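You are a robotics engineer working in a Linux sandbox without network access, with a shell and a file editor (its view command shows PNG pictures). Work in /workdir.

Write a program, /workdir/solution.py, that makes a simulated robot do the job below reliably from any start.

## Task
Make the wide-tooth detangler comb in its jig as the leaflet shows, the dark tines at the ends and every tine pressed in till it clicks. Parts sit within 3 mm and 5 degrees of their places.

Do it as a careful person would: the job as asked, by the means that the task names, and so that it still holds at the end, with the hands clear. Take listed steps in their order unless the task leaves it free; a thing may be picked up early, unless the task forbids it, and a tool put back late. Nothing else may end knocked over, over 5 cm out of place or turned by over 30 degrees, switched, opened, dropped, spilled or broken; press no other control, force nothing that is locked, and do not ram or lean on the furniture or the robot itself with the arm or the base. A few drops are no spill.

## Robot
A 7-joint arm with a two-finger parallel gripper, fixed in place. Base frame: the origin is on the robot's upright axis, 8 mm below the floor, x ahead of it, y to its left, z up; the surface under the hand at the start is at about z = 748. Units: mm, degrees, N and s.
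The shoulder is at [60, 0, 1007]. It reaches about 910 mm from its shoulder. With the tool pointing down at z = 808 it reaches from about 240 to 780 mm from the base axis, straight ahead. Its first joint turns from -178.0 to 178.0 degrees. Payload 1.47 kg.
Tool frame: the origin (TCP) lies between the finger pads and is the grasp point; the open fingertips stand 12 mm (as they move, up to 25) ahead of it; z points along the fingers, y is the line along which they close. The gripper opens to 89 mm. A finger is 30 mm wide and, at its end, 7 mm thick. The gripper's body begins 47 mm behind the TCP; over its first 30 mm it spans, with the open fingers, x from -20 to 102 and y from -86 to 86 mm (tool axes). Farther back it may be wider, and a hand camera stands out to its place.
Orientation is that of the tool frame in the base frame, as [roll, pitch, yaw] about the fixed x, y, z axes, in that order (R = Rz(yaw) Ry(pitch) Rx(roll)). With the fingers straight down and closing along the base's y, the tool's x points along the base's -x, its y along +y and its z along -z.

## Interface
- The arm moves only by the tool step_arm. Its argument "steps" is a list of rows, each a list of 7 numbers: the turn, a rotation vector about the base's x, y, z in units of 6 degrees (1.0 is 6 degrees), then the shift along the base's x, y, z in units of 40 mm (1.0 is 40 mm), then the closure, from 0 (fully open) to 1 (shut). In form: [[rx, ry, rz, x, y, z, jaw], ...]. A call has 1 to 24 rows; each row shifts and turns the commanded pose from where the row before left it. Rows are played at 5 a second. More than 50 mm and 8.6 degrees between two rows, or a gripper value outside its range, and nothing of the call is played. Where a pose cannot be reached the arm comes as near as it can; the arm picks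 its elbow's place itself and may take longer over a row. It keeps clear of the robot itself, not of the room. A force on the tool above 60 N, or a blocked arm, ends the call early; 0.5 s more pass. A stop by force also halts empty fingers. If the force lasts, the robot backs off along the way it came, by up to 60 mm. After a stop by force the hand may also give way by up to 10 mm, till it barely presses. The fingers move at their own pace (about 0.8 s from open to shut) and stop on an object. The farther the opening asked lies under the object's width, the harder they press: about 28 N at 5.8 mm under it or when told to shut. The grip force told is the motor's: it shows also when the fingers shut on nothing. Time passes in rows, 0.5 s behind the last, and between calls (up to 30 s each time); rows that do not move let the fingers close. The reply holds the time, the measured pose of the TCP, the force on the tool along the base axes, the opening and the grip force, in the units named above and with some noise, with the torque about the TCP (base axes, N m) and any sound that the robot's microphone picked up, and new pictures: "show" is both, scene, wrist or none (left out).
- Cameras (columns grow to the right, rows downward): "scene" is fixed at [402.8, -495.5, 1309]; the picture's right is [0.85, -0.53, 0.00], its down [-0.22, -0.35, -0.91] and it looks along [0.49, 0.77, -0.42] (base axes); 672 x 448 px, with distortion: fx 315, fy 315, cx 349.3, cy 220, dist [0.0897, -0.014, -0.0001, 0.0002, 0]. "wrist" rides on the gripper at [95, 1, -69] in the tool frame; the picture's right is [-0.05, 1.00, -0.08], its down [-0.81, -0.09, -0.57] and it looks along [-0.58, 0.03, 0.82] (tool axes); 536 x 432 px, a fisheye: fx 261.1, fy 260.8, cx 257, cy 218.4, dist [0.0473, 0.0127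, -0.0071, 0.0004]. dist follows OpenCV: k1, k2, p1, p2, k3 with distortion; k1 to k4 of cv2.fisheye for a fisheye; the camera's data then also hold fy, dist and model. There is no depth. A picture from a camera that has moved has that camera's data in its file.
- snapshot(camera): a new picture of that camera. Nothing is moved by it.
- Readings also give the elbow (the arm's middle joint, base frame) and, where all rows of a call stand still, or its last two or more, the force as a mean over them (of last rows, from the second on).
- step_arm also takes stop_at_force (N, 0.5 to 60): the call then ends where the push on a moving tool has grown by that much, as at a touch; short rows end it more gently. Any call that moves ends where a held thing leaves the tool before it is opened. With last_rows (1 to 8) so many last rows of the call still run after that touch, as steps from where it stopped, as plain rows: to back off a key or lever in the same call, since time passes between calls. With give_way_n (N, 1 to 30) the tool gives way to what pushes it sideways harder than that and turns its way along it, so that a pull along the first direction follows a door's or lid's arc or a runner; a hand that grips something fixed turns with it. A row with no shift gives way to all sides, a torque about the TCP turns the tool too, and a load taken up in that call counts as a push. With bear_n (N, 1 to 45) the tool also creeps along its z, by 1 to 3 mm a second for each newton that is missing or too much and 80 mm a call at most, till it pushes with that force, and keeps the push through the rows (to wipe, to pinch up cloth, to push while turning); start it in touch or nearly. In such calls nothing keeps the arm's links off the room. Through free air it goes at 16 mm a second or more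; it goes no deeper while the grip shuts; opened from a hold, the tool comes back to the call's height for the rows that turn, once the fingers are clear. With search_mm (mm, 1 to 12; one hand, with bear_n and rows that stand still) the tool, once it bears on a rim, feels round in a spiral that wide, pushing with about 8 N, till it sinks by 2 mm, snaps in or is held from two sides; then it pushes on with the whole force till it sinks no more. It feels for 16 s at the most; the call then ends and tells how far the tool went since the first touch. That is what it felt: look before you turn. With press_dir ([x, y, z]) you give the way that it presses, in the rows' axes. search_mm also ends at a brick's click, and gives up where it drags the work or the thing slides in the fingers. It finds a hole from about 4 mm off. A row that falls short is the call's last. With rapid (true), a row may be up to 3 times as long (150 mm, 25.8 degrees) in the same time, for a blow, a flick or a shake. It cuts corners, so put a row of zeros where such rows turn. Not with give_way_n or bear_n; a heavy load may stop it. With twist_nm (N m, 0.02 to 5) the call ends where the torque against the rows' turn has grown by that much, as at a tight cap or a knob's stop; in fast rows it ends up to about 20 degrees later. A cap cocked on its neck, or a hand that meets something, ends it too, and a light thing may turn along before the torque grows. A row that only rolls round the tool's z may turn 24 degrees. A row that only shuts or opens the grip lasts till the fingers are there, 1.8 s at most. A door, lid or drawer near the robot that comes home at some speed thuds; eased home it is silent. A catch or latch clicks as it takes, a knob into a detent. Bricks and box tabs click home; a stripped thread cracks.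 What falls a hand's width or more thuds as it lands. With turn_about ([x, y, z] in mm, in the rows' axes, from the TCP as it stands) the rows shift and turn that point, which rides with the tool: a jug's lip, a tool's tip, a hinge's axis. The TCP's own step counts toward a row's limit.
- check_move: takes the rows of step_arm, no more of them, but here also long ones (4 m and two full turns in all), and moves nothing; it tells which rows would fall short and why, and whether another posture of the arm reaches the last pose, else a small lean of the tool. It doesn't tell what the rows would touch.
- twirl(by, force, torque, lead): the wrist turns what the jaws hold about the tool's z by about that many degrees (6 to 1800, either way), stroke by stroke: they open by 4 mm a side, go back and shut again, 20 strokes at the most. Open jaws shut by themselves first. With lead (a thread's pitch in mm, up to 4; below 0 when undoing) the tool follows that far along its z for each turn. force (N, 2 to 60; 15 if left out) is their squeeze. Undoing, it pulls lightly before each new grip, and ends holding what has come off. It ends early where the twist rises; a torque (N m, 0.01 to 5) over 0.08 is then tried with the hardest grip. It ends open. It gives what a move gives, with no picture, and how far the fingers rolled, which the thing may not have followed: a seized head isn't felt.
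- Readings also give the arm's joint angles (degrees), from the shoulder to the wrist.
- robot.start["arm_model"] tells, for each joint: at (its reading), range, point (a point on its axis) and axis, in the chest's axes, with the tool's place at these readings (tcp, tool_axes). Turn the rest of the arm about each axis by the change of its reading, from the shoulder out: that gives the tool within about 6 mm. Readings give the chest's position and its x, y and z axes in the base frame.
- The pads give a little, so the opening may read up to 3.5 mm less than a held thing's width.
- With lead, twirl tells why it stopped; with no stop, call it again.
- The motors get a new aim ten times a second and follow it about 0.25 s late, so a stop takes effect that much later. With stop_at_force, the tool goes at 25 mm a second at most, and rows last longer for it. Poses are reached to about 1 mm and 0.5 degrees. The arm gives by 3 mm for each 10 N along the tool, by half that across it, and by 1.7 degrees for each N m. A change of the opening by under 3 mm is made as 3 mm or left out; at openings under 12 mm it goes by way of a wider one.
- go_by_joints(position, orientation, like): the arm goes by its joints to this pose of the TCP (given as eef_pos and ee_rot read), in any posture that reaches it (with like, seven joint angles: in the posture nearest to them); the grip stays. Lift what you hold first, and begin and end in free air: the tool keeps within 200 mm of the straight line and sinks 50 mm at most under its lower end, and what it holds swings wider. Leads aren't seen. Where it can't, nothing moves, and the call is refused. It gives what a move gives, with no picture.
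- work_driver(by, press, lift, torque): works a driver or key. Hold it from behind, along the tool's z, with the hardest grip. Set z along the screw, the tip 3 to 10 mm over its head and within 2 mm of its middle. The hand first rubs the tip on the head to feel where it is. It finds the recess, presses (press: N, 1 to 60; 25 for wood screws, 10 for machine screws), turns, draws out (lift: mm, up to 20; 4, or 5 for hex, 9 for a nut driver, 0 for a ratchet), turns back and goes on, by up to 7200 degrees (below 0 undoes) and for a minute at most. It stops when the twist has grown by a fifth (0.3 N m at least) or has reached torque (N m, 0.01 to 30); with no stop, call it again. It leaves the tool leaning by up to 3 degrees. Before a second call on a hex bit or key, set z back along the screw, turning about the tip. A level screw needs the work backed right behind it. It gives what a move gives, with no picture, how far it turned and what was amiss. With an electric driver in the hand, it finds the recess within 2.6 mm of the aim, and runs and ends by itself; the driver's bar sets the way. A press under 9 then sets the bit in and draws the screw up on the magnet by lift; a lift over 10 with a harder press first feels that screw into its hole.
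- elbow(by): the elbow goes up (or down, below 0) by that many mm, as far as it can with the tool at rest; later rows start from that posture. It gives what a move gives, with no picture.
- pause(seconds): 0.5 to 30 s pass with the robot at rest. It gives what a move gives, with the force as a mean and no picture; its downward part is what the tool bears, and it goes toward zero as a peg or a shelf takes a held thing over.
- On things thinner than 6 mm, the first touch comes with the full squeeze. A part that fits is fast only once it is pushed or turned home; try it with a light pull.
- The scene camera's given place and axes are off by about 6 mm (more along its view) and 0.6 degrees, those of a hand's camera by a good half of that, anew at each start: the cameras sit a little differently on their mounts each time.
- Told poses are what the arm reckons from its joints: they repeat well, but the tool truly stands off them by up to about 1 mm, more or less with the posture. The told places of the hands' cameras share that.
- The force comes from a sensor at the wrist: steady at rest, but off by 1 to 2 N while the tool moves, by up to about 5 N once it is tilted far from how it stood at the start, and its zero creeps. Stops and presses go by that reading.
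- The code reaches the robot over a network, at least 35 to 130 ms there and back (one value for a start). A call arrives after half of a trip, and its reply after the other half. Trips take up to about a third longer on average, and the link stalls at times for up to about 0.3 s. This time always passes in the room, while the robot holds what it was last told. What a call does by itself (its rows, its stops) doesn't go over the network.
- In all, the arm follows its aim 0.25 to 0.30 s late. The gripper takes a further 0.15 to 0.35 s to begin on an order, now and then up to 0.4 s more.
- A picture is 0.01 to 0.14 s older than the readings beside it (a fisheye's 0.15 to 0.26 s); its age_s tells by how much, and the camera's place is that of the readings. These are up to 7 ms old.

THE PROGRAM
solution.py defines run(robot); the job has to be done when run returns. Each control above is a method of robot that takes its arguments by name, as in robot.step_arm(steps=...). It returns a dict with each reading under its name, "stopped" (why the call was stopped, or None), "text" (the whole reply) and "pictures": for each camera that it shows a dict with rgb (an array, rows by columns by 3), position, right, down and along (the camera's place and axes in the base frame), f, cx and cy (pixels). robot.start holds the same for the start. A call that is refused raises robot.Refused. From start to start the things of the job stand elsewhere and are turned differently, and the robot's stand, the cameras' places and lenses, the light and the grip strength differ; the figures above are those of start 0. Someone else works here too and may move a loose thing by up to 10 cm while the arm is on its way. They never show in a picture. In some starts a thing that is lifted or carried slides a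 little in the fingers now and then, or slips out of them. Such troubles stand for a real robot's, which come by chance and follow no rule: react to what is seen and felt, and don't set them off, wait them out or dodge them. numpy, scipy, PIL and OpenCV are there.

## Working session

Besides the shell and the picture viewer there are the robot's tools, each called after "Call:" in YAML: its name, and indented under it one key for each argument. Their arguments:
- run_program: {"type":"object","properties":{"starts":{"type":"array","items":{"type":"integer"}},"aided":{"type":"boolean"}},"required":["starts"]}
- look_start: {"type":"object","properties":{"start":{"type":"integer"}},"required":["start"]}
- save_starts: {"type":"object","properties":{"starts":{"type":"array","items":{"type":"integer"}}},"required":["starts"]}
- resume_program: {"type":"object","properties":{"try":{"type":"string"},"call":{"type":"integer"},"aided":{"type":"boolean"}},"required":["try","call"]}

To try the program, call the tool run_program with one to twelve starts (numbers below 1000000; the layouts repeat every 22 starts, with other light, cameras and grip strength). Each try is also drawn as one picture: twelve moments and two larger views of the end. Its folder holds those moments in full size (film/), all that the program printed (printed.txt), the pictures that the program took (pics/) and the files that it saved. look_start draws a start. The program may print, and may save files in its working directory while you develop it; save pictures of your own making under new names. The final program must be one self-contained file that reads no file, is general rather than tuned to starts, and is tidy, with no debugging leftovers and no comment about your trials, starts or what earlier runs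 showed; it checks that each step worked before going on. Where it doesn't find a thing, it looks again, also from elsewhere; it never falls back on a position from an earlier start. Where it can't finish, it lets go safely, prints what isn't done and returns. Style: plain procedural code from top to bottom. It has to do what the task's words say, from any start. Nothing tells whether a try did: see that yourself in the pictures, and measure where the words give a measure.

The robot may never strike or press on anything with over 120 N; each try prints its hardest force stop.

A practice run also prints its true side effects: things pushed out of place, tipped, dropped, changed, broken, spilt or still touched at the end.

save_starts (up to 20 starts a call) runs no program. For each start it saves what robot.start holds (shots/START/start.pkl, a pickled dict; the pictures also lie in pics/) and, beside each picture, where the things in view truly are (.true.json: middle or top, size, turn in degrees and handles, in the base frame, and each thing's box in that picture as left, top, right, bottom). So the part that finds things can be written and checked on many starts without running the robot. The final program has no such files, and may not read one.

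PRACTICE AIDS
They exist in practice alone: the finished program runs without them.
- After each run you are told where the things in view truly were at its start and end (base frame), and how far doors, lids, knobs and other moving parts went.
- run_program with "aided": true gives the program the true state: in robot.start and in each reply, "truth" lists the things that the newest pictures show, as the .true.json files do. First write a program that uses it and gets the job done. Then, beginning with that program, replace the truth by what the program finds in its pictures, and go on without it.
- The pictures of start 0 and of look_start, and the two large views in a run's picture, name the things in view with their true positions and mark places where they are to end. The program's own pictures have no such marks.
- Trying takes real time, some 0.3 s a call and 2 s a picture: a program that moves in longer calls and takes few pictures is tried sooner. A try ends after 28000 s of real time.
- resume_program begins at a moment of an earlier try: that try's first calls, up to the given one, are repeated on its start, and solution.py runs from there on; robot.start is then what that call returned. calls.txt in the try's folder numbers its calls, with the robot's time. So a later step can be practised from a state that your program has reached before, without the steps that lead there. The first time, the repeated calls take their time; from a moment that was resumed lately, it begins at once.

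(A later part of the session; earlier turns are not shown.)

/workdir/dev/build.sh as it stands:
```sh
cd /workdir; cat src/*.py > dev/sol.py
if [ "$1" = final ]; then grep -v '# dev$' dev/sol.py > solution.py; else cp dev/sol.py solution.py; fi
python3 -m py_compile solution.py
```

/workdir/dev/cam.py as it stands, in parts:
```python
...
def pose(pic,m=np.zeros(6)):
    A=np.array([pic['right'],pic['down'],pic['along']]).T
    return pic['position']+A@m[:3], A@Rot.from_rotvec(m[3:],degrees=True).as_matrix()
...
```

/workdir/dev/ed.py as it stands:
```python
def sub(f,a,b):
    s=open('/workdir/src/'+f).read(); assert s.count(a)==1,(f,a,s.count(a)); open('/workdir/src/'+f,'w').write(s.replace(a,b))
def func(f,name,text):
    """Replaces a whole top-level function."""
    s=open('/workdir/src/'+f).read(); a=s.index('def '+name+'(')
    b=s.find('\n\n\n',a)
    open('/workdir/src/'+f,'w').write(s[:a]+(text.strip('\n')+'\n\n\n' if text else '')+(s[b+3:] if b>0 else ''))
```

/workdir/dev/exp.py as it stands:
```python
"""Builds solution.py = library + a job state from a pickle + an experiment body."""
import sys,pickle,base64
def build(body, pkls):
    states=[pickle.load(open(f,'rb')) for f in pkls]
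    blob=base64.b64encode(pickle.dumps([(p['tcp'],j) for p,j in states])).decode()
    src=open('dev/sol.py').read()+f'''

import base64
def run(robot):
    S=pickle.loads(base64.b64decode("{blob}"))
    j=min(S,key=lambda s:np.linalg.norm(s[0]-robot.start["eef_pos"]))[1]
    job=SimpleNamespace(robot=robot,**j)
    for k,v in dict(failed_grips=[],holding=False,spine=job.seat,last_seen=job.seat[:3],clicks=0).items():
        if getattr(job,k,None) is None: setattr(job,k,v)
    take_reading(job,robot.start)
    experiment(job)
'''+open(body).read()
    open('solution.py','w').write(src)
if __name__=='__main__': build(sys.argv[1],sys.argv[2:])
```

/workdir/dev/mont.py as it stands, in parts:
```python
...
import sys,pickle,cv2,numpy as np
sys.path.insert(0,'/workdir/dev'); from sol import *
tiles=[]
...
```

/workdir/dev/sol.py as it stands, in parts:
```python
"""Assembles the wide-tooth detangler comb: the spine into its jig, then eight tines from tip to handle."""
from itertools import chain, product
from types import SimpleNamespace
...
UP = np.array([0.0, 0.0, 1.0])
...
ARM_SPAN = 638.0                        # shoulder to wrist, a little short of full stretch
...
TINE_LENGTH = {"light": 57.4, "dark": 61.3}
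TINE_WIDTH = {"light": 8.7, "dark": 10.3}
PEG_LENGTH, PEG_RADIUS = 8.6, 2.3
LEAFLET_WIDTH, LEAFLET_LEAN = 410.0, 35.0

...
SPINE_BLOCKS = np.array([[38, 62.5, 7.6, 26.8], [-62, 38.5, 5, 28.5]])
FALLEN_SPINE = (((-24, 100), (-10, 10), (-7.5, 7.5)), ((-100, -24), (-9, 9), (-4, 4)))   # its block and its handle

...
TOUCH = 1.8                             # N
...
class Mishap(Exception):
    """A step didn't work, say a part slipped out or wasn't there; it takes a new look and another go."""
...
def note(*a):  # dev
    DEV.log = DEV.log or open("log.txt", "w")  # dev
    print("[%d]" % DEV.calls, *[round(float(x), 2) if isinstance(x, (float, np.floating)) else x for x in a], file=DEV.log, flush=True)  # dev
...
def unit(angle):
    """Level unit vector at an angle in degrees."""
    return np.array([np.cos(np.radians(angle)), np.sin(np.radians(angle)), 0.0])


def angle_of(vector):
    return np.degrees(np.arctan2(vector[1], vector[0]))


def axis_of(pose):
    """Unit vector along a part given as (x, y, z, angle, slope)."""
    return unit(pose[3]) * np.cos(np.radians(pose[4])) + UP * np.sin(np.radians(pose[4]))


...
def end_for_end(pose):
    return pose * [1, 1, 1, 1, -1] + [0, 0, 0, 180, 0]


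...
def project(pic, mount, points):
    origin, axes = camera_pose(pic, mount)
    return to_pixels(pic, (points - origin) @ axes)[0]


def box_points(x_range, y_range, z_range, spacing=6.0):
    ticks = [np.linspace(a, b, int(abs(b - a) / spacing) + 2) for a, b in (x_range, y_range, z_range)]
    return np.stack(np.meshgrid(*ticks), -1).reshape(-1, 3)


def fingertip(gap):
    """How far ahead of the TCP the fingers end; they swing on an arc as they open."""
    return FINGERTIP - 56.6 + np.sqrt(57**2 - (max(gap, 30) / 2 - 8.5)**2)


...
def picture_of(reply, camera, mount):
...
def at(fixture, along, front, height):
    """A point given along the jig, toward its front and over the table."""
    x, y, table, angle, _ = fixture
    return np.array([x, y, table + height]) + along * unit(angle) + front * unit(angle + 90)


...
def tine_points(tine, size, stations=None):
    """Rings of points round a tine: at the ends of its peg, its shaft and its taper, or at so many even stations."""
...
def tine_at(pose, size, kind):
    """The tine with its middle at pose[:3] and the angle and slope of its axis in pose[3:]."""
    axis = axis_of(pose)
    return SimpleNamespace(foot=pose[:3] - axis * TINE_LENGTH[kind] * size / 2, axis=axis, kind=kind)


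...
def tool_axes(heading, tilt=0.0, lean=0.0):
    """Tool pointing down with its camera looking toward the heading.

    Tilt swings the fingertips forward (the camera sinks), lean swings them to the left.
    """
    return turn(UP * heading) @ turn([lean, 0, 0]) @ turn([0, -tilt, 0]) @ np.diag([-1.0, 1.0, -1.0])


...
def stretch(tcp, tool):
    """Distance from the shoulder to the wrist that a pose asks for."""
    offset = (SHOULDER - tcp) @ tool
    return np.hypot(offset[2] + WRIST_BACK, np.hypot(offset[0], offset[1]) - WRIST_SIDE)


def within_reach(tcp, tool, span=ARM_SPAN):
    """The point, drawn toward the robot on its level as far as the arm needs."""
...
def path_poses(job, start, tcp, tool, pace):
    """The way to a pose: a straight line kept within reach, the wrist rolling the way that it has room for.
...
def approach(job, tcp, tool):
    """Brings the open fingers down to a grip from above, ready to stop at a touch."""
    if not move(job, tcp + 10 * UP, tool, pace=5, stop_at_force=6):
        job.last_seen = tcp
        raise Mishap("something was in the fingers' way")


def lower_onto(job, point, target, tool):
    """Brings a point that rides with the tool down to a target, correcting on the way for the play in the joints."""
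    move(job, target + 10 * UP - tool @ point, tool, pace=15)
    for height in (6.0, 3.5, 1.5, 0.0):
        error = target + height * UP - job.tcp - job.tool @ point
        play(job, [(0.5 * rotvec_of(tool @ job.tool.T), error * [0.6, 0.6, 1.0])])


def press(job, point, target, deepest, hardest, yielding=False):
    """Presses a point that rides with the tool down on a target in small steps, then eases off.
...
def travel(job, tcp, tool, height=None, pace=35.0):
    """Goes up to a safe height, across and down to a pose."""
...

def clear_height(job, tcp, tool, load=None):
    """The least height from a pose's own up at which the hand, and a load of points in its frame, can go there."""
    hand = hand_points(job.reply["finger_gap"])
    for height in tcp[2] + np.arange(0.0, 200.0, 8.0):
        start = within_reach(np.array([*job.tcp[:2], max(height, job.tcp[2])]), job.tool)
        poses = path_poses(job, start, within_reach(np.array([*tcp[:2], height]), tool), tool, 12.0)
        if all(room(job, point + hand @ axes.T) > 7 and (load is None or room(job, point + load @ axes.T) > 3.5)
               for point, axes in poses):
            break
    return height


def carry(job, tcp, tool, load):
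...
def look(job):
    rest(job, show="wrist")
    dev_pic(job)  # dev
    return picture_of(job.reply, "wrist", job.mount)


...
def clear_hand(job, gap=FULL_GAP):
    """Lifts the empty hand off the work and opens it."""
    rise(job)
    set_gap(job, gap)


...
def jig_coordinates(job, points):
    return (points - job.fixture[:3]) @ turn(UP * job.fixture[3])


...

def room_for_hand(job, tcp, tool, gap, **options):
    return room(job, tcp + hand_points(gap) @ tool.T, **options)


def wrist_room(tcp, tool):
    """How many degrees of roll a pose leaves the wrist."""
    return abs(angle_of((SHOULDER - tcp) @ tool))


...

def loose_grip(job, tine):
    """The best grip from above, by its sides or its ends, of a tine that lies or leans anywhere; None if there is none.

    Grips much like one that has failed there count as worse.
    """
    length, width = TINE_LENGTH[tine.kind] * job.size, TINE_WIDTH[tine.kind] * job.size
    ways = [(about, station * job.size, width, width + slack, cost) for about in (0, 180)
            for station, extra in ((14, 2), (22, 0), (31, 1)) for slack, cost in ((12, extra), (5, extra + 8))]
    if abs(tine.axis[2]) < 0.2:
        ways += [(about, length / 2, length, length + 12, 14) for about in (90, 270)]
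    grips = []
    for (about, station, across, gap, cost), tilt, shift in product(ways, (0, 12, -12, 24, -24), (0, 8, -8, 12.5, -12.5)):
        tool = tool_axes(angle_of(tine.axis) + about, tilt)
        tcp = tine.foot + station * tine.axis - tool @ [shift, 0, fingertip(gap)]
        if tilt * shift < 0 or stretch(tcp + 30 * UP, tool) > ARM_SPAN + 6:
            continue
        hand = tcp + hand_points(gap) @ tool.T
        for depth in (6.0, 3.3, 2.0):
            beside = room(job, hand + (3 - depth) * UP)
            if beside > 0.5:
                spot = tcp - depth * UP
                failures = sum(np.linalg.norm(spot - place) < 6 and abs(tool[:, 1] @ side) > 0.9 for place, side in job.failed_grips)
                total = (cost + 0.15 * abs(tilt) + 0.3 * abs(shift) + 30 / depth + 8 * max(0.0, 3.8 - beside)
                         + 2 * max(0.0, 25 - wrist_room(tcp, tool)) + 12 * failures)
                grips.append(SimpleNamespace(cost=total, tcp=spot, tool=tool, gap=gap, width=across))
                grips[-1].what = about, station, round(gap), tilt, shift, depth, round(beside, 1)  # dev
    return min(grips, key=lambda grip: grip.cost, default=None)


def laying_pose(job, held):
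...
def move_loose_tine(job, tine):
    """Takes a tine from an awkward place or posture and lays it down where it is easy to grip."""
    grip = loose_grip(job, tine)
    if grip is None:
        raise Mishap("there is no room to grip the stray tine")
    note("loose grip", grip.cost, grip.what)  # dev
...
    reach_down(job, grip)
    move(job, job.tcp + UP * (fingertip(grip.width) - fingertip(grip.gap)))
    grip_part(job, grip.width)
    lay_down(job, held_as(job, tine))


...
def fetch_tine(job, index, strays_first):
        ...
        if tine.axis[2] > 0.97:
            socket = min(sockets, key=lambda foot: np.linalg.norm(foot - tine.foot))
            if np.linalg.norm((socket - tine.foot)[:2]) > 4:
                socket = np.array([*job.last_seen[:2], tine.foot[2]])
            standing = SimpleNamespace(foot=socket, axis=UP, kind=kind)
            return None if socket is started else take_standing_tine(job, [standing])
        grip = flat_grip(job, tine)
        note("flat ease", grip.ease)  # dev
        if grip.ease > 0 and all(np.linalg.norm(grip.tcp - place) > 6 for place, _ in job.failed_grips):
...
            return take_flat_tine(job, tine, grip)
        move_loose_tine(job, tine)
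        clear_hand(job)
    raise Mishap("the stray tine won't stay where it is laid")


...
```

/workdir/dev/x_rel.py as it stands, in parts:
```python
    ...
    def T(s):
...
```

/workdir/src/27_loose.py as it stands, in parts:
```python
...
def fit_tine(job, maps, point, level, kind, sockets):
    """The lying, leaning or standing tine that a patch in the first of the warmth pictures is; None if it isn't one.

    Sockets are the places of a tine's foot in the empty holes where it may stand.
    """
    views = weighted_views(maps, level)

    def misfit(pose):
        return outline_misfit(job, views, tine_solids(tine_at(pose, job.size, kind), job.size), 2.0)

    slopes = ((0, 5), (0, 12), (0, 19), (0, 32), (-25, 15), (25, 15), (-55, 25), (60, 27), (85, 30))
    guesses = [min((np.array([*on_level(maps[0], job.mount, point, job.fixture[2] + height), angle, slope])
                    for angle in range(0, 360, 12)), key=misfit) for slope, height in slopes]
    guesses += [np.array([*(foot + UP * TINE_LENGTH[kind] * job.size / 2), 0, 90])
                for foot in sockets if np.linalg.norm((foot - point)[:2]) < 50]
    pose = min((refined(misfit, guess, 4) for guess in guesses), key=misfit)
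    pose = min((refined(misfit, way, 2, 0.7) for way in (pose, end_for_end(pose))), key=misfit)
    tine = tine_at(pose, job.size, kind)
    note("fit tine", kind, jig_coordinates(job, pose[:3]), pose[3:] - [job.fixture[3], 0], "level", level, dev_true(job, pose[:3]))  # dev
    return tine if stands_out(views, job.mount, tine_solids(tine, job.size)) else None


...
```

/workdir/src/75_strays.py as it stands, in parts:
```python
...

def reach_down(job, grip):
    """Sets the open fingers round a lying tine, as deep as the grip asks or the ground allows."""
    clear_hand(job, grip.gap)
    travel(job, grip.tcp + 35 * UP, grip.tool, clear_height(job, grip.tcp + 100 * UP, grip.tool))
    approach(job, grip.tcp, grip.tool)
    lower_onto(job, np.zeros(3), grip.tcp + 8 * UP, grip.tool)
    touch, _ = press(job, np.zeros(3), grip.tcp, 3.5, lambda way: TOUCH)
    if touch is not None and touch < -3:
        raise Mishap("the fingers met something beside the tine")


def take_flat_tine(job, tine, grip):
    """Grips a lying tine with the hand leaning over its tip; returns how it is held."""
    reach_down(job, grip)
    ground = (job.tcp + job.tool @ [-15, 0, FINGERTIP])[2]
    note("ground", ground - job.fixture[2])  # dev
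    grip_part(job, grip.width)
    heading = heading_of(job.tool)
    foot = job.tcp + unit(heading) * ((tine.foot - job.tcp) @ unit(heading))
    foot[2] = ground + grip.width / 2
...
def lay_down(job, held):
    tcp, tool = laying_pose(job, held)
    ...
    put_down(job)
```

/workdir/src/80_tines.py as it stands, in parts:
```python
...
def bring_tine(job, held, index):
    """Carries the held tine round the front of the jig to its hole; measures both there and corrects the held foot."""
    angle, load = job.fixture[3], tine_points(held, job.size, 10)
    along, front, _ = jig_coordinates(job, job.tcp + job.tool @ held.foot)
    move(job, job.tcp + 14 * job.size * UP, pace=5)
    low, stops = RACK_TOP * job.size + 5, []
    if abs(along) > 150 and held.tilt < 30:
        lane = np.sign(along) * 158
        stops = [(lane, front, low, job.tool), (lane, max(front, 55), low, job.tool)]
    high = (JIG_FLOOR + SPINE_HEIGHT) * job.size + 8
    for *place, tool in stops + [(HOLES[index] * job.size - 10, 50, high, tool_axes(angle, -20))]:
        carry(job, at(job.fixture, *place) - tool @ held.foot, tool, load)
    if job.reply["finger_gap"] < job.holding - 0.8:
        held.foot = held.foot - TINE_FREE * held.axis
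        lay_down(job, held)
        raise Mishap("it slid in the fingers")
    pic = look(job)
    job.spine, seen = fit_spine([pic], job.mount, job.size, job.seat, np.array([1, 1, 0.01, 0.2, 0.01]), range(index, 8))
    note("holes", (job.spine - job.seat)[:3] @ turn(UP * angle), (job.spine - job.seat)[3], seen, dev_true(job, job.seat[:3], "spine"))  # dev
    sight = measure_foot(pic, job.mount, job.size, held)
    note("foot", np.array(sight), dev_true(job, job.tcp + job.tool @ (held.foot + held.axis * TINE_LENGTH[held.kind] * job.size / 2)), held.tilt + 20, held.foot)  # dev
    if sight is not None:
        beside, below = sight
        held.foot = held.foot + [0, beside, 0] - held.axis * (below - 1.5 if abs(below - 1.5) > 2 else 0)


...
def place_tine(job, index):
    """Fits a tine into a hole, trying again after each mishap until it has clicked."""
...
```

```bash
cd /workdir && cat > dev/flat.py <<'EOF'
import sys,re,glob,numpy as np
for f in sorted(sum((glob.glob('runs/%s*/log.txt'%a) for a in sys.argv[1:]),[])):
    L=open(f).read().split('\n')
    for i,l in enumerate(L):
        if '] foot [' in l and ' 58.0 ' in l:
            below=float(re.findall(r'\[([^\]]*)\]',l)[1].split()[1]); P=[]; out='?'
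            for m in L[i+1:]:
                if '] eased' in m: break
                if '   press' in m: P.append([list(map(float,x.split())) for x in re.findall(r'\[([^\]]*)\]',m)[1:3]])
                if 'eased' in m or 'MISHAP' in m: break
            n=0
            for m in L[i+1:]:
                n+='eased' in m
                if 'RESULT' in m or 'MISHAP' in m: out=m[m.index(']')+2:][:22]; break
            if not P: continue
            P=np.array(P); T=P[P[:,1,2]>1.8]; c,s=np.cos(np.radians(-28)),np.sin(np.radians(-28))
            if len(T): print(f[5:17],l[:6],'touch %.1f end %.1f F %.0f'%(T[0,0,2]-below,T[-1,0,2]-below,T[-1,1,2]),'ahead',(T[:,1,0]*c+T[:,1,1]*s).round(1),'left %.1f'%(-T[:,1,0]*s+T[:,1,1]*c).mean(),n,out)
EOF
python3 dev/flat.py 026 029
```

```text
026_start18/ [407]  touch -0.2 end -3.9 F 12 ahead [0.9 1.6 1.7 0.9 1.9 0.3] left -1.1 2 RESULT 7 1 [21.3, 26.7
026_start19/ [189]  touch -1.1 end -4.6 F 11 ahead [-0.5 -0.9 -0.3  0.1  0.  -0.9] left 0.1 2 RESULT 0 1 [10.6, 44.9
026_start21/ [254]  touch -0.4 end -4.6 F 11 ahead [0.2 1.5 1.3 1.  0.9 0.4] left -0.3 2 RESULT 4 1 [66.1, 62.1
026_start21/ [392]  touch -0.2 end -4.4 F 11 ahead [-0.4 -0.5  0.3  0.9  0.2 -0.2] left -0.6 2 RESULT 6 1 [33.7, 30.4
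029_start22/ [154]  touch -0.1 end -2.0 F 10 ahead [-0.5 -1.  -0.5 -1.  -0.7] left 0.8 2 MISHAP it didn't click
029_start22/ [374]  touch -0.7 end -3.4 F 11 ahead [-0.1 -0.1 -0.5  0.1  1.6 -0. ] left 0.4 2 RESULT 1 1 [27.6, 33.4
029_start22/ [624]  touch -0.7 end -3.7 F 9 ahead [0.7 0.8 1.  1.2 0.8] left 0.8 2 RESULT 4 2 [24.1, 30.1
029_start22/ [820]  touch 0.2 end -3.1 F 11 ahead [-0.9 -0.  -0.1 -0.1  1.   1.6] left -0.1 2 RESULT 7 0 [11.3, 26.9
029_start24/ [203]  touch 0.0 end -2.5 F 10 ahead [-0.4  0.1 -0.   1.6  1.1  1.5] left 0.0 2 RESULT 0 1 [30.2, 43.2
029_start24/ [337]  touch -0.4 end -4.1 F 9 ahead [-0.8 -0.9 -0.6 -0.9  0.7  0.6] left -0.0 0 MISHAP the part slippe
029_start24/ [620]  touch 3.3 end 3.4 F 9 ahead [-0.5 -0.3  0.9  2. ] left -0.3 8 MISHAP the tine didn't
029_start24/ [749]  touch 3.9 end 3.9 F 8 ahead [-0.6 -0.6  0.5] left 1.1 8 MISHAP the tine didn't
029_start24/ [877]  touch 3.5 end 3.5 F 8 ahead [0.1 1.2 1.3] left 0.6 8 MISHAP the tine didn't
029_start25/ [250]  touch -0.8 end -4.1 F 9 ahead [-0.4  0.2  0.5  1.5  0.6 -0.5] left 0.3 2 RESULT 0 3 [-43.7, 41.
029_start25/ [457]  touch -0.7 end -4.3 F 10 ahead [ 0.6  0.1  0.6 -0.1  0.4  0.9] left 0.6 2 RESULT 1 3 [-42.8, 40.
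029_start25/ [821]  touch -0.9 end -3.8 F 10 ahead [-0.6 -0.9  0.5 -0.3 -0.2] left 0.6 2 RESULT 5 0 [-68.7, 34.
029_start25/ [952]  touch -0.8 end -4.2 F 9 ahead [ 0.5  0.  -0.1  0.3 -0.4] left -0.4 2 RESULT 7 1 [-64.7, 32.
029_start26/ [196]  touch -0.8 end -4.1 F 10 ahead [ 0.2  0.9  1.   1.6  0.3 -0.2] left -0.6 2 RESULT 1 1 [-27.8, 38.
029_start27/ [469]  touch -3.0 end -7.9 F 6 ahead [-2.8 -1.9 -2.3 -1.1 -1.2] left -2.4 1 RESULT 1 4 [-10.3, 34.
029_start27/ [622]  touch 0.7 end -6.5 F 9 ahead [-0.6 -3.  -4.  -3.5] left 1.1 2 RESULT 3 1 [7.7, 36.9,
029_start27/ [771]  touch 0.8 end 0.8 F 8 ahead [0.9 1.4 1.9] left -0.2 2 RESULT 5 1 [-4.3, 29.3
029_start42/ [218]  touch -1.8 end -9.2 F 4 ahead [-0.5 -0.6 -0.8  0.3 -0.   0.8] left 0.7 1 RESULT 1 2 [4.9, 30.8,
```

```bash
cd /workdir && cat > /tmp/l.py <<'EOF'
import pickle,sys,glob; sys.path.insert(0,'dev'); from sol import *
T=[]
for n in (7,9,207):
    fs=sorted(glob.glob('runs/029_start22/p*.pkl')); f=[x for x in fs if int(x[-7:-4])>=n][0]
    p,j=pickle.load(open(f,'rb')); j=pickle.load(open('runs/029_start22/p212.pkl','rb'))[1]
    if n==7:
        s=pickle.load(open('shots/22/start.pkl','rb')); p=picture_of(s,'scene',j['mount'])
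    im=cv2.resize(p['rgb'][...,::-1].copy(),None,fx=2,fy=2,interpolation=cv2.INTER_CUBIC)
    c=np.array([837,176,748.]); a=unit(91); b=unit(1)
    for d,col in ((185,(0,0,255)),(124,(255,0,0))):
        P=[c-92.5*b-202*a,c-92.5*b+202*a,c+(d-92.5)*b+202*a+255*UP,c+(d-92.5)*b-202*a+255*UP]
        pts=np.vstack([np.linspace(P[i],P[(i+1)%4],20) for i in range(4)])
        cv2.polylines(im,[((project(p,j['mount'],pts)+.5)*2).astype(np.int32)],True,col,1)
    T.append(im[:864,:800])
cv2.imwrite('/tmp/m1.png',np.hstack([T[0],T[2]]))
EOF
python3 /tmp/l.py
```

```text
(no output)
```

View /tmp/m1.png

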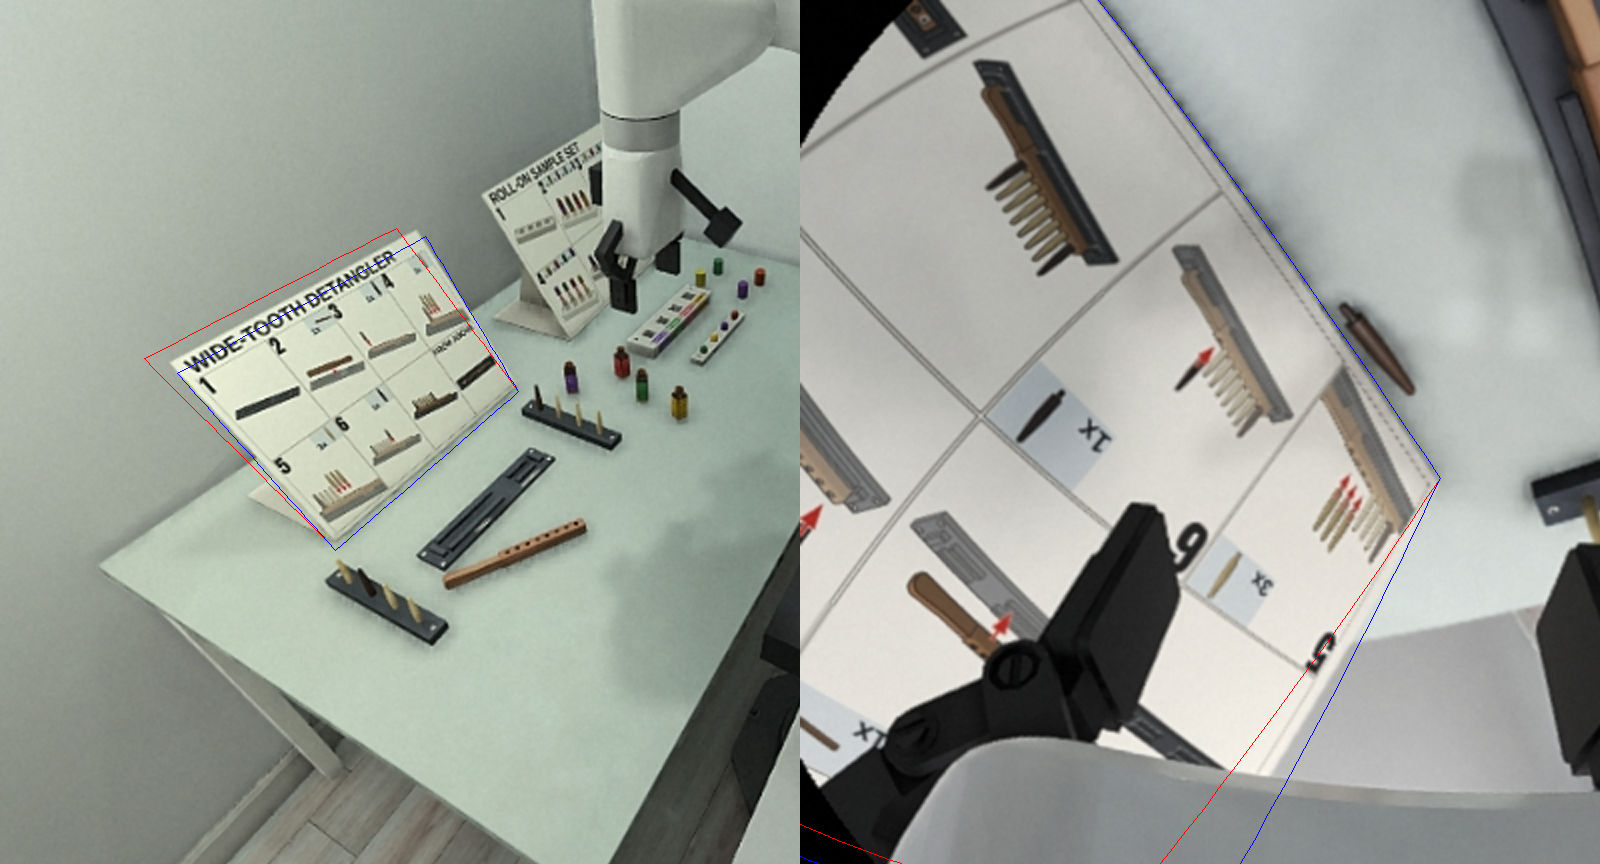

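```bash
cd /workdir && cat > /tmp/e2.py <<'EOF'
import sys; sys.path.insert(0,'/workdir/dev')
from ed import *
sub('00_head.py','410.0, 35.0','410.0, 28.0')
sub('00_head.py','from itertools import chain, product','from functools import cache\nfrom itertools import chain, product')
func('50_plan.py','hand_points','''
@cache
def hand_shape(gap):
    """The hand and the wrist in the tool frame: boxes, as ranges of x, y and z, and points that fill them."""
    half, tip = gap / 2, fingertip(gap)
    knuckle = max(half + 42, 64)
    pad, joint = [(-15, 15), (half - 3, half + 7), (tip - 28, tip)], [(-17, 17), (half, half + 19), (tip - 60, tip - 28)]
    mirrored = [[x, (-far, -near), z] for x, (near, far), z in (pad, joint)]
    boxes = [pad, joint, *mirrored,
             [(-17, 17), (-knuckle, knuckle), (-77, tip - 60)],
             [(-21, 28), (-54, 54), (-77, -47)],
             [(-38, 38), (-54, 54), (-130, -77)],
             [(70, 110), (-22, 22), (-90, -47)],
             [(-75, 70), (-30, 30), (-130, -75)],
             [(-55, 55), (-55, 55), (-300, -130)]]
    spacings = (5, 12, 5, 12, 22, 25, 30, 22, 40, 60)
    return np.array(boxes), np.vstack([box_points(*box, spacing) for box, spacing in zip(boxes, spacings)])
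''')
func('50_plan.py','room','''
def ground_room(job, points, table=True):
    """How near in mm the points come to the table, the jig, the racks or the leaflet; below 0 within one."""
    local = jig_coordinates(job, points)
    low = local[local[:, 2] < local[:, 2].min() + 60]
    along, half_along, half_front, top = job.blocks.T
    blocks = np.maximum(np.maximum(abs(low[:, :1] - along) - half_along, abs(low[:, 1:2]) - half_front), low[:, 2:] - top)
    edge, angle = job.leaflet
    leaflet = np.maximum((points - edge) @ axis_of([0, 0, 0, angle + 90, LEAFLET_LEAN]),
                         abs((points - edge) @ unit(angle)) - 0.62 * LEAFLET_WIDTH)
    return min(blocks.min(), leaflet.min(), local[:, 2].min() if table else np.inf)


def posts_about(job, place, spared=None):
    """Points up the tines and bottles that stand about a place, except the one at the spared point."""
    tops = np.vstack([job.standing, *[tine.foot + UP * (TINE_LENGTH[tine.kind] * job.size - 3)
                                      for tine in job.racked + job.fitted]])
    tops = tops[np.linalg.norm(tops - place, axis=1) < 260]
    if spared is not None:
        tops = tops[np.linalg.norm((tops - spared)[:, :2], axis=1) > 8]
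    return np.vstack([tops - drop * UP for drop in range(0, 45, 9)])


def room(job, points, table=True):
    """How near in mm the points come to anything; below 0 within it."""
    posts = np.linalg.norm(points[:, None] - posts_about(job, points.mean(0)), axis=-1)
    return min(ground_room(job, points, table), posts.min(initial=40) - POST_RADIUS)
''')
func('50_plan.py','room_for_hand','''
def room_for_hand(job, tcp, tool, gap, spared=None, table=True):
    """How near in mm the hand comes to anything at this pose."""
    boxes, points = hand_shape(gap)
    posts = (posts_about(job, tcp, spared)[:, None] - tcp) @ tool
    outside = np.linalg.norm(posts - np.clip(posts, boxes[..., 0], boxes[..., 1]), axis=-1)
    return min(ground_room(job, tcp + points @ tool.T, table), outside.min(initial=40) - POST_RADIUS)
''')
sub('00_head.py','''FALLEN_SPINE =''','''POST_RADIUS = 5.0
FALLEN_SPINE =''')
func('40_motion.py','clear_height','''
def clear_height(job, tcp, tool, load=None):
    """The least height from a pose's own up at which the hand, and a load of points in its frame, can go there."""
    gap = job.reply["finger_gap"]
    for height in tcp[2] + np.arange(0.0, 200.0, 8.0):
        start = within_reach(np.array([*job.tcp[:2], max(height, job.tcp[2])]), job.tool)
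        poses = path_poses(job, start, within_reach(np.array([*tcp[:2], height]), tool), tool, 12.0)
        if all(room_for_hand(job, point, axes, gap) > 7 and (load is None or room(job, point + load @ axes.T) > 3.5)
               for point, axes in poses):
            break
    return height
''')
func('50_plan.py','loose_grip','''
def loose_grip(job, tine):
    """The best grip from above, by its sides or its ends, of a tine that lies or leans anywhere; None if there is none.

    Grips much like one that has failed there count as worse.
    """
    length, width = TINE_LENGTH[tine.kind] * job.size, TINE_WIDTH[tine.kind] * job.size
    ways = [(about, station * job.size, width, slack, 14.5, cost) for about in (0, 180)
            for station, extra in ((14, 2), (22, 0), (31, 1)) for slack, cost in ((12, extra), (5, extra + 8))]
    if abs(tine.axis[2]) < 0.25:
        ways += [(about + skew, length / 2, length * unit(skew)[0], 12, 14.5 - length / 2 * abs(unit(skew)[1]),
                  14 + abs(skew) / 3) for about in (90, 270) for skew in range(-28, 29, 7)]
    best = SimpleNamespace(cost=np.inf)
    for way, tilt, edgewise in product(ways, (0, 12, -12, 24, -24, 34, -34), (0, 0.5, -0.5, 0.85, -0.85, 1, -1)):
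        about, station, across, slack, most, cost = way
        tool, gap = tool_axes(angle_of(tine.axis) + about, tilt), across + slack
        tcp = tine.foot + station * tine.axis - tool @ [edgewise * most, 0, fingertip(gap)]
        cost += 0.15 * abs(tilt) + 10 * edgewise**4 + 2 * max(0.0, 25 - wrist_room(tcp, tool))
        cost += 25 * sum(np.exp(-np.linalg.norm((tcp - place)[:2]) / 3) for place in job.failed_grips)
        if cost + 5 > best.cost or tilt * edgewise < 0 or stretch(tcp + 30 * UP, tool) > ARM_SPAN + 6:
            continue
        for depth in (6.0, 3.3, 2.0):
            beside = room_for_hand(job, tcp + (3 - depth) * UP, tool, gap)
            total = cost + 30 / depth + 6 * max(0.0, 3.8 - beside)
            if beside > -0.5 and total < best.cost:
                best = SimpleNamespace(cost=total, tcp=tcp - depth * UP, tool=tool, gap=gap, width=across)
                best.what = about, round(station), round(gap), tilt, edgewise, depth, round(beside, 1)  # dev
    return best if best.cost < np.inf else None
''')
sub('75_strays.py','job.failed_grips.append((grip.tcp, grip.tool[:, 1]))','job.failed_grips.append(grip.tcp)')
sub('80_tines.py','''for place, _ in job.failed_grips):
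            job.failed_grips.append((grip.tcp, grip.tool[:, 1]))''','''for place in job.failed_grips):
            job.failed_grips.append(grip.tcp)''')
EOF
python3 /tmp/e2.py && sh dev/build.sh && grep -n hand_points src/*.py; cat > dev/t_cov.py <<'EOF'
"""Coverage of loose_grip over tines resting against walls."""
import pickle,sys,time; sys.path.insert(0,'dev'); from sol import *
import sol; sol.note=lambda *a:None
rng=np.random.default_rng(1)
for f in sys.argv[1:]:
    p,j=pickle.load(open(f,'rb')); job=SimpleNamespace(**j); job.failed_grips=[]; s=job.size
    print(f,len(job.fitted),len(job.racked),len(job.standing))
    for name in ('plate','back','rack+','rack-','leaflet'):
        res=[]; t0=time.time()
        for k in range(16):
            dev=[0,4,-8,12,-16,20,-24,28,-32,38,-45,55,-70,88,2,-2][k]
            a,fr,base,d={'plate':(rng.uniform(-110,120),70,0,(0,-1)),'back':(rng.uniform(-110,120),-70,0,(0,1)),'rack+':(150,rng.choice([-1,1])*rng.uniform(30,80),90,(1,0)),'rack-':(-150,rng.choice([-1,1])*rng.uniform(30,80),90,(-1,0)),'leaflet':(rng.uniform(-110,120),-70,job.leaflet[1]-job.fixture[3],(0,-1))}[name]
            ang=job.fixture[3]+base+dev+180*rng.integers(2)
            mk=lambda u:tine_at(np.array([*at(job.fixture,a+d[0]*u,fr+d[1]*u,4.35*s),ang,0]),s,'light')
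            u=0
            while ground_room(job,tine_points(mk(u),s,30),False)>0 and u<150: u+=.25
            g=loose_grip(job,mk(u)); res.append('%d:%s'%(dev,'NONE(%d,%d)'%(a+d[0]*u,fr+d[1]*u) if g is None else '%s%d'%('E' if g.gap>40 else 'S',g.cost)))
        print(' ',name,' '.join(res),'%.1fs'%((time.time()-t0)/16))
EOF
python3 dev/t_cov.py runs/029_start42/p297.pkl runs/029_start26/p840.pkl
```

```text
runs/029_start42/p297.pkl 3 4 65
  plate 0:E34 4:E44 -8:E45 12:E54 -16:S48 20:E51 -24:S37 28:S24 -32:S22 38:S19 -45:S9 55:S10 -70:S9 88:S9 2:E38 -2:E41 0.3s
  back 0:E34 4:E42 -8:E47 12:E54 -16:E53 20:S33 -24:S29 28:S28 -32:S22 38:S9 -45:S11 55:S9 -70:S9 88:S9 2:E41 -2:E41 0.3s
  rack+ 0:E32 4:E44 -8:E48 12:E54 -16:E51 20:E48 -24:S37 28:S28 -32:S53 38:S40 -45:S10 55:S11 -70:S9 88:S15 2:E39 -2:E30 0.2s
  rack- 0:E33 4:E43 -8:E48 12:E45 -16:E49 20:E23 -24:S37 28:E23 -32:S17 38:S33 -45:S10 55:S10 -70:S9 88:S9 2:E41 -2:E38 0.5s
  leaflet 0:NONE(-8,-128) 4:NONE(12,-127) -8:NONE(37,-128) 12:NONE(17,-124) -16:NONE(101,-125) 20:NONE(-38,-119) -24:S42 28:NONE(65,-120) -32:S35 38:S37 -45:S14 55:S25 -70:S23 88:S23 2:NONE(54,-129) -2:NONE(1,-127) 0.3s
runs/029_start26/p840.pkl 5 1 16
  plate 0:E34 4:E43 -8:E48 12:E44 -16:E50 20:E51 -24:S24 28:E46 -32:S23 38:S22 -45:E23 55:S14 -70:S9 88:S9 2:E36 -2:E41 0.3s
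  back 0:E34 4:E43 -8:E47 12:E50 -16:E50 20:E51 -24:S24 28:S29 -32:E52 38:S15 -45:S9 55:S10 -70:S9 88:S9 2:E38 -2:E41 0.3s
  rack+ 0:NONE(181,-71) 4:E44 -8:E46 12:E51 -16:E53 20:E43 -24:S28 28:S64 -32:E23 38:S33 -45:S10 55:S9 -70:S9 88:S9 2:E60 -2:E40 0.2s
  rack- 0:E34 4:E43 -8:E46 12:E54 -16:S48 20:E55 -24:E23 28:S28 -32:S23 38:S15 -45:S9 55:S10 -70:S9 88:S9 2:E32 -2:E39 0.3s
  leaflet 0:NONE(83,-151) 4:NONE(-26,-157) -8:NONE(-55,-156) 12:NONE(-27,-153) -16:NONE(101,-145) 20:NONE(29,-148) -24:S44 28:E74 -32:S26 38:S25 -45:S27 55:S17 -70:S23 88:S22 2:NONE(87,-150) -2:NONE(-4,-155) 0.2s
```

```bash
cd /workdir && cat > /tmp/e3.py <<'EOF'
import sys; sys.path.insert(0,'/workdir/dev')
from ed import *
sub('50_plan.py','''    knuckle = max(half + 42, 64)
''','')
sub('50_plan.py','''             [(-17, 17), (-knuckle, knuckle), (-77, tip - 60)],
''','''             [(-17, 17), (-half - 43, half + 43), (-77, tip - 60)],
             [(-17, 17), (-66, 66), (-77, -50)],
''')
sub('50_plan.py','(5, 12, 5, 12, 22, 25,','(5, 12, 5, 12, 22, 35, 25,')
sub('50_plan.py','(0, 12, -12, 24, -24, 34, -34)','(0, 5, -5, 12, -12, 24, -24, 34, -34)')
sub('50_plan.py','tilt * edgewise < 0','tilt * edgewise < -5')
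sub('50_plan.py','''            if beside > -0.5 and total < best.cost:''','''            sunk = job.fixture[2] + depth - (tcp + tool @ [15 * np.sign(tilt), 0, fingertip(gap)])[2]
            if beside > -0.5 and sunk < 0.8 and total < best.cost:''')
EOF
python3 /tmp/e3.py && sh dev/build.sh && python3 dev/t_cov.py runs/029_start42/p297.pkl runs/029_start26/p840.pkl; grep -rn "\-75\b" dev/*.py | grep -v sol.py | head -5
```

```text
runs/029_start42/p297.pkl 3 4 65
  plate 0:E34 4:E48 -8:E45 12:E58 -16:S52 20:E53 -24:S40 28:S24 -32:S22 38:S12 -45:S9 55:S10 -70:S9 88:S9 2:E38 -2:E41 0.5s
  back 0:E34 4:E42 -8:E51 12:E58 -16:E53 20:S33 -24:S29 28:S28 -32:S22 38:S9 -45:S11 55:S9 -70:S9 88:S9 2:E41 -2:E41 0.5s
  rack+ 0:E32 4:E48 -8:E52 12:E58 -16:E57 20:E52 -24:S40 28:S28 -32:S33 38:S37 -45:S10 55:S11 -70:S9 88:S13 2:E39 -2:E30 0.4s
  rack- 0:E33 4:E43 -8:E52 12:E49 -16:E53 20:E23 -24:S40 28:E23 -32:S11 38:S33 -45:S10 55:S10 -70:S9 88:S9 2:E41 -2:E38 0.8s
  leaflet 0:E55 4:E62 -8:NONE(37,-128) 12:E67 -16:E61 20:E71 -24:S34 28:NONE(65,-120) -32:S27 38:S37 -45:S10 55:S14 -70:S23 88:S23 2:NONE(54,-129) -2:E52 0.4s
runs/029_start26/p840.pkl 5 1 16
  plate 0:E34 4:E44 -8:E52 12:E48 -16:E52 20:E52 -24:S24 28:S46 -32:S23 38:S13 -45:E23 55:S10 -70:S9 88:S9 2:E36 -2:E41 0.5s
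  back 0:E34 4:E44 -8:E51 12:E54 -16:E52 20:E53 -24:S24 28:S28 -32:E52 38:S15 -45:S9 55:S10 -70:S9 88:S9 2:E38 -2:E41 0.5s
  rack+ 0:NONE(181,-71) 4:E48 -8:E46 12:E52 -16:E57 20:E47 -24:S28 28:S36 -32:E23 38:S15 -45:S10 55:S9 -70:S9 88:S9 2:NONE(180,-60) -2:E40 0.3s
  rack- 0:E34 4:E44 -8:E51 12:E58 -16:S52 20:E59 -24:E23 28:S28 -32:S23 38:S15 -45:S9 55:S10 -70:S9 88:S9 2:E32 -2:E39 0.5s
  leaflet 0:NONE(83,-151) 4:NONE(-26,-157) -8:E72 12:E106 -16:NONE(101,-145) 20:NONE(29,-148) -24:S34 28:E74 -32:S20 38:S25 -45:S27 55:S17 -70:S23 88:S22 2:NONE(87,-150) -2:NONE(-4,-155) 0.2s
dev/keep_011.py:608:                      box_points((-75, -38), (-30, 30), (-130, -75), 20)]) @ tool.T + tcp
```

```bash
cd /workdir && python3 - <<'EOF'
import glob,re,collections
C=collections.Counter()
for f in glob.glob('runs/02[69]*/log.txt'):
    i=0
    for l in open(f):
        if 'RESULT' in l and 'spine' not in l: i+=1
        if '] holes' in l:
            n=int(re.search(r'\] \S+ (\d) ',l[10:]).group(1)); C[(8-i-n)]+=1
            if 8-i-n: print(f,i,l[:70].strip())
print(C)
EOF
```

```text
runs/029_start24/log.txt 1 [483] holes [ 1.38 -1.14  0.  ] -0.13 3 ('true', array([16.67,  0.14,
runs/029_start24/log.txt 1 [620] holes [0. 0. 0.] 0.0 0 ('true', array([11.96, -3.19, -5.23]), 90
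runs/029_start24/log.txt 1 [749] holes [0. 0. 0.] 0.0 0 ('true', array([ 9.98, -3.35, -5.23]), 90
runs/029_start24/log.txt 1 [877] holes [0. 0. 0.] 0.0 0 ('true', array([ 5.99, -3.73, -5.23]), 90
runs/029_start24/log.txt 1 [991] holes [0. 0. 0.] 0.0 0 ('true', array([ 2.9 , -3.02, -5.23]), 90
runs/029_start24/log.txt 1 [1118] holes [0. 0. 0.] 0.0 0 ('true', array([ 2.9 , -3.02, -5.23]), 9
runs/029_start24/log.txt 1 [1231] holes [0. 0. 0.] 0.0 0 ('true', array([-0.17, -2.28, -5.23]), 9
Counter({0: 103, 7: 6, 4: 1})
```

```bash
cd /workdir && cat > /tmp/e4.py <<'EOF'
import sys; sys.path.insert(0,'/workdir/dev')
from ed import *
func('75_strays.py','reach_down','''
def reach_down(job, grip):
    """Sets the open fingers round a lying tine, as deep as the grip asks or the ground allows.

    Fingers that land on an edge beside the tine step off that edge.
    """
    clear_hand(job, grip.gap)
    travel(job, grip.tcp + 60 * UP, grip.tool, clear_height(job, grip.tcp + 100 * UP, grip.tool))
    approach(job, grip.tcp + 16 * UP, grip.tool)
    away = max((unit(angle) for angle in range(0, 360, 15)),
               key=lambda way: room_for_hand(job, grip.tcp + 2 * way, grip.tool, grip.gap, table=False))
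    for sidestep in (0.0, 1.2, 2.4):
        target = grip.tcp + sidestep * away
        lower_onto(job, np.zeros(3), target + 16 * UP, grip.tool)
        touch, _ = press(job, np.zeros(3), target, 3.5, lambda _: TOUCH)
        if touch is None or touch > -3:
            return
    raise Mishap("the fingers met something beside the tine")
''')
sub('27_loose.py','''    tine = tine_at(pose, job.size, kind)
    note("fit tine"''','''    on_its_tip = axis_of(pose)[2] < -0.97
    tine = tine_at(end_for_end(pose) if on_its_tip else pose, job.size, kind)
    note("fit tine"''')
sub('80_tines.py','''    sight = measure_foot''','''    if not seen:
        lay_down(job, held)
        raise Mishap("the spine's holes didn't show in their places")
    sight = measure_foot''')
EOF
python3 /tmp/e4.py && sh dev/build.sh && cat > dev/x_next.py <<'EOF'
def experiment(job):
    job.holding=0; job.failed_grips=[]; clear_hand(job)
    try: place_tine(job,len(job.fitted))
    except Trouble as t: print('TROUBLE',t)
    clear_hand(job); look(job)
EOF
python3 dev/exp.py dev/x_next.py runs/029_start42/p297.pkl runs/029_start26/p339.pkl runs/029_start22/p212.pkl
```

```text
(no output)
```

Call:
resume_program:
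  try: "029_start42"
  call: 297
  aided: true

```text
start 42: the program ran to its end; ended at 573 s after 124 calls; force stops 0; side effects: none; picture: runs/033_start42/film.png
truly, at the start (base frame, mm): comb spine middle [429.0, 318.0, 741.0], turned -65.0 degrees; end tine middle [715.0, 337.0, 767.0], turned -96.0 degrees; comb tine middle [594.0, 351.0, 765.0], turned -96.0 degrees; comb tine middle [590.0, -51.0, 765.0], turned -96.0 degrees; comb tine middle [674.0, 342.0, 765.0], turned -96.0 degrees; comb tine middle [550.0, -47.0, 765.0], turned -96.0 degrees; comb tine middle [630.0, -56.0, 765.0], turned -96.0 degrees; comb tine middle [670.0, -60.0, 765.0], turned -96.0 degrees; end tine middle [634.0, 346.0, 767.0], turned -96.0 degrees; rosemary roller bottle middle [504.0, -225.0, 764.0], turned -123.0 degrees; jojoba roller bottle middle [534.0, -133.0, 764.0], turned -109.0 degrees; green roller ball middle [480.0, -318.0, 748.0], turned -96.0 degrees; yellow roller ball middle [474.0, -366.0, 748.0], turned -96.0 degrees; lavender roller bottle middle [655.0, -171.0, 764.0], turned -151.0 degrees; rosehip roller bottle middle [642.0, -294.0, 764.0], turned -89.0 degrees
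truly, at the end (base frame, mm): comb spine middle [632.0, 145.0, 749.0], turned -96.0 degrees; end tine middle [715.0, 337.0, 767.0], turned -96.0 degrees; comb tine middle [640.0, 219.0, 777.0], turned 102.0 degrees; comb tine middle [590.0, -51.0, 765.0], turned -96.0 degrees; comb tine middle [674.0, 342.0, 765.0], turned -96.0 degrees; comb tine middle [550.0, -47.0, 765.0], turned -96.0 degrees; comb tine middle [637.0, 190.0, 777.0], turned 10.0 degrees; comb tine middle [638.0, 204.0, 777.0], turned -137.0 degrees; end tine middle [642.0, 234.0, 779.0], turned -33.0 degrees; comb leaflet middle [846.0, 91.0, 855.0], turned -98.0 degrees; jojoba roller bottle middle [534.0, -133.0, 764.0], turned -109.0 degrees; lavender roller bottle middle [655.0, -171.0, 764.0], turned -151.0 degrees; rosemary roller bottle middle [504.0, -225.0, 764.0], turned -123.0 degrees
```

Call:
resume_program:
  try: "029_start26"
  call: 339
  aided: true

```text
start 26: the program ran to its end; ended at 647 s after 129 calls; force stops 0; side effects: none; picture: runs/034_start26/film.png
truly, at the start (base frame, mm): comb spine middle [773.0, -104.0, 757.0], turned 124.0 degrees; end tine middle [397.0, -400.0, 782.0], turned -138.0 degrees; comb tine middle [695.0, -132.0, 780.0], turned -138.0 degrees; comb tine middle [748.0, -191.0, 780.0], turned -138.0 degrees; comb tine middle [775.0, -221.0, 780.0], turned -138.0 degrees; comb tine middle [424.0, -429.0, 780.0], turned -138.0 degrees; comb tine middle [451.0, -459.0, 780.0], turned -138.0 degrees; comb tine middle [478.0, -489.0, 780.0], turned -138.0 degrees; end tine middle [721.0, -162.0, 782.0], turned -138.0 degrees; jojoba roller bottle middle [354.0, -465.0, 778.0], turned -157.0 degrees; rosemary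 roller bottle middle [224.0, -541.0, 778.0], turned -162.0 degrees; rosehip roller bottle middle [290.0, -566.0, 778.0], turned -162.0 degrees; green roller ball middle [162.0, -558.0, 763.0], turned -138.0 degrees; lavender roller bottle middle [391.0, -564.0, 778.0], turned -130.0 degrees; yellow roller ball middle [128.0, -589.0, 763.0], turned -138.0 degrees
truly, at the end (base frame, mm): comb spine middle [586.0, -310.0, 765.0], turned -138.0 degrees; end tine middle [652.0, -251.0, 795.0], turned -96.0 degrees; comb tine middle [695.0, -132.0, 780.0], turned -138.0 degrees; comb tine middle [748.0, -191.0, 780.0], turned -138.0 degrees; comb tine middle [775.0, -221.0, 780.0], turned -138.0 degrees; comb tine middle [424.0, -429.0, 780.0], turned -138.0 degrees; comb tine middle [629.0, -270.0, 793.0], turned 94.0 degrees; comb tine middle [641.0, -261.0, 793.0], turned 152.0 degrees; end tine middle [721.0, -162.0, 782.0], turned -138.0 degrees; comb leaflet middle [712.0, -544.0, 883.0], turned -135.0 degrees; jojoba roller bottle middle [354.0, -465.0, 778.0], turned -157.0 degrees; lavender roller bottle middle [391.0, -564.0, 778.0], turned -130.0 degrees
```

Call:
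resume_program:
  try: "029_start22"
  call: 212
  aided: true

```text
start 22: the program ran to its end; ended at 587 s after 177 calls; force stops 1, the hardest at 60 N; side effects: none; picture: runs/035_start22/film.png
truly, at the start (base frame, mm): comb spine middle [504.0, 276.0, 759.0], turned 59.0 degrees; end tine middle [621.0, 418.0, 784.0], turned -90.0 degrees; comb tine middle [541.0, 419.0, 782.0], turned -90.0 degrees; comb tine middle [581.0, 418.0, 782.0], turned -90.0 degrees; comb tine middle [661.0, 418.0, 782.0], turned -90.0 degrees; comb tine middle [539.0, 19.0, 782.0], turned -90.0 degrees; comb tine middle [620.0, 18.0, 782.0], turned -90.0 degrees; comb tine middle [580.0, 18.0, 782.0], turned -90.0 degrees; end tine middle [660.0, 18.0, 784.0], turned -90.0 degrees; jojoba roller bottle middle [457.0, -96.0, 777.0], turned -27.0 degrees; rosemary roller bottle middle [535.0, -106.0, 777.0], turned -147.0 degrees; lavender roller bottle middle [655.0, -65.0, 777.0], turned -141.0 degrees; rosehip roller bottle middle [601.0, -146.0, 777.0], turned -108.0 degrees
truly, at the end (base frame, mm): comb spine middle [600.0, 218.0, 766.0], turned -90.0 degrees; end tine middle [621.0, 418.0, 784.0], turned -90.0 degrees; comb tine middle [541.0, 419.0, 782.0], turned -90.0 degrees; comb tine middle [581.0, 418.0, 782.0], turned -90.0 degrees; comb tine middle [661.0, 418.0, 782.0], turned -90.0 degrees; comb tine middle [539.0, 19.0, 782.0], turned -90.0 degrees; comb tine middle [620.0, 18.0, 782.0], turned -90.0 degrees; comb tine middle [580.0, 18.0, 782.0], turned -90.0 degrees; end tine middle [601.0, 307.0, 796.0], turned 169.0 degrees; comb leaflet middle [837.0, 176.0, 875.0], turned -89.0 degrees; lavender roller bottle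 middle [655.0, -65.0, 777.0], turned -141.0 degrees; rosemary roller bottle middle [535.0, -106.0, 777.0], turned -147.0 degrees; jojoba roller bottle middle [457.0, -96.0, 777.0], turned -27.0 degrees
tine 1: the part slipped out of the fingers
```

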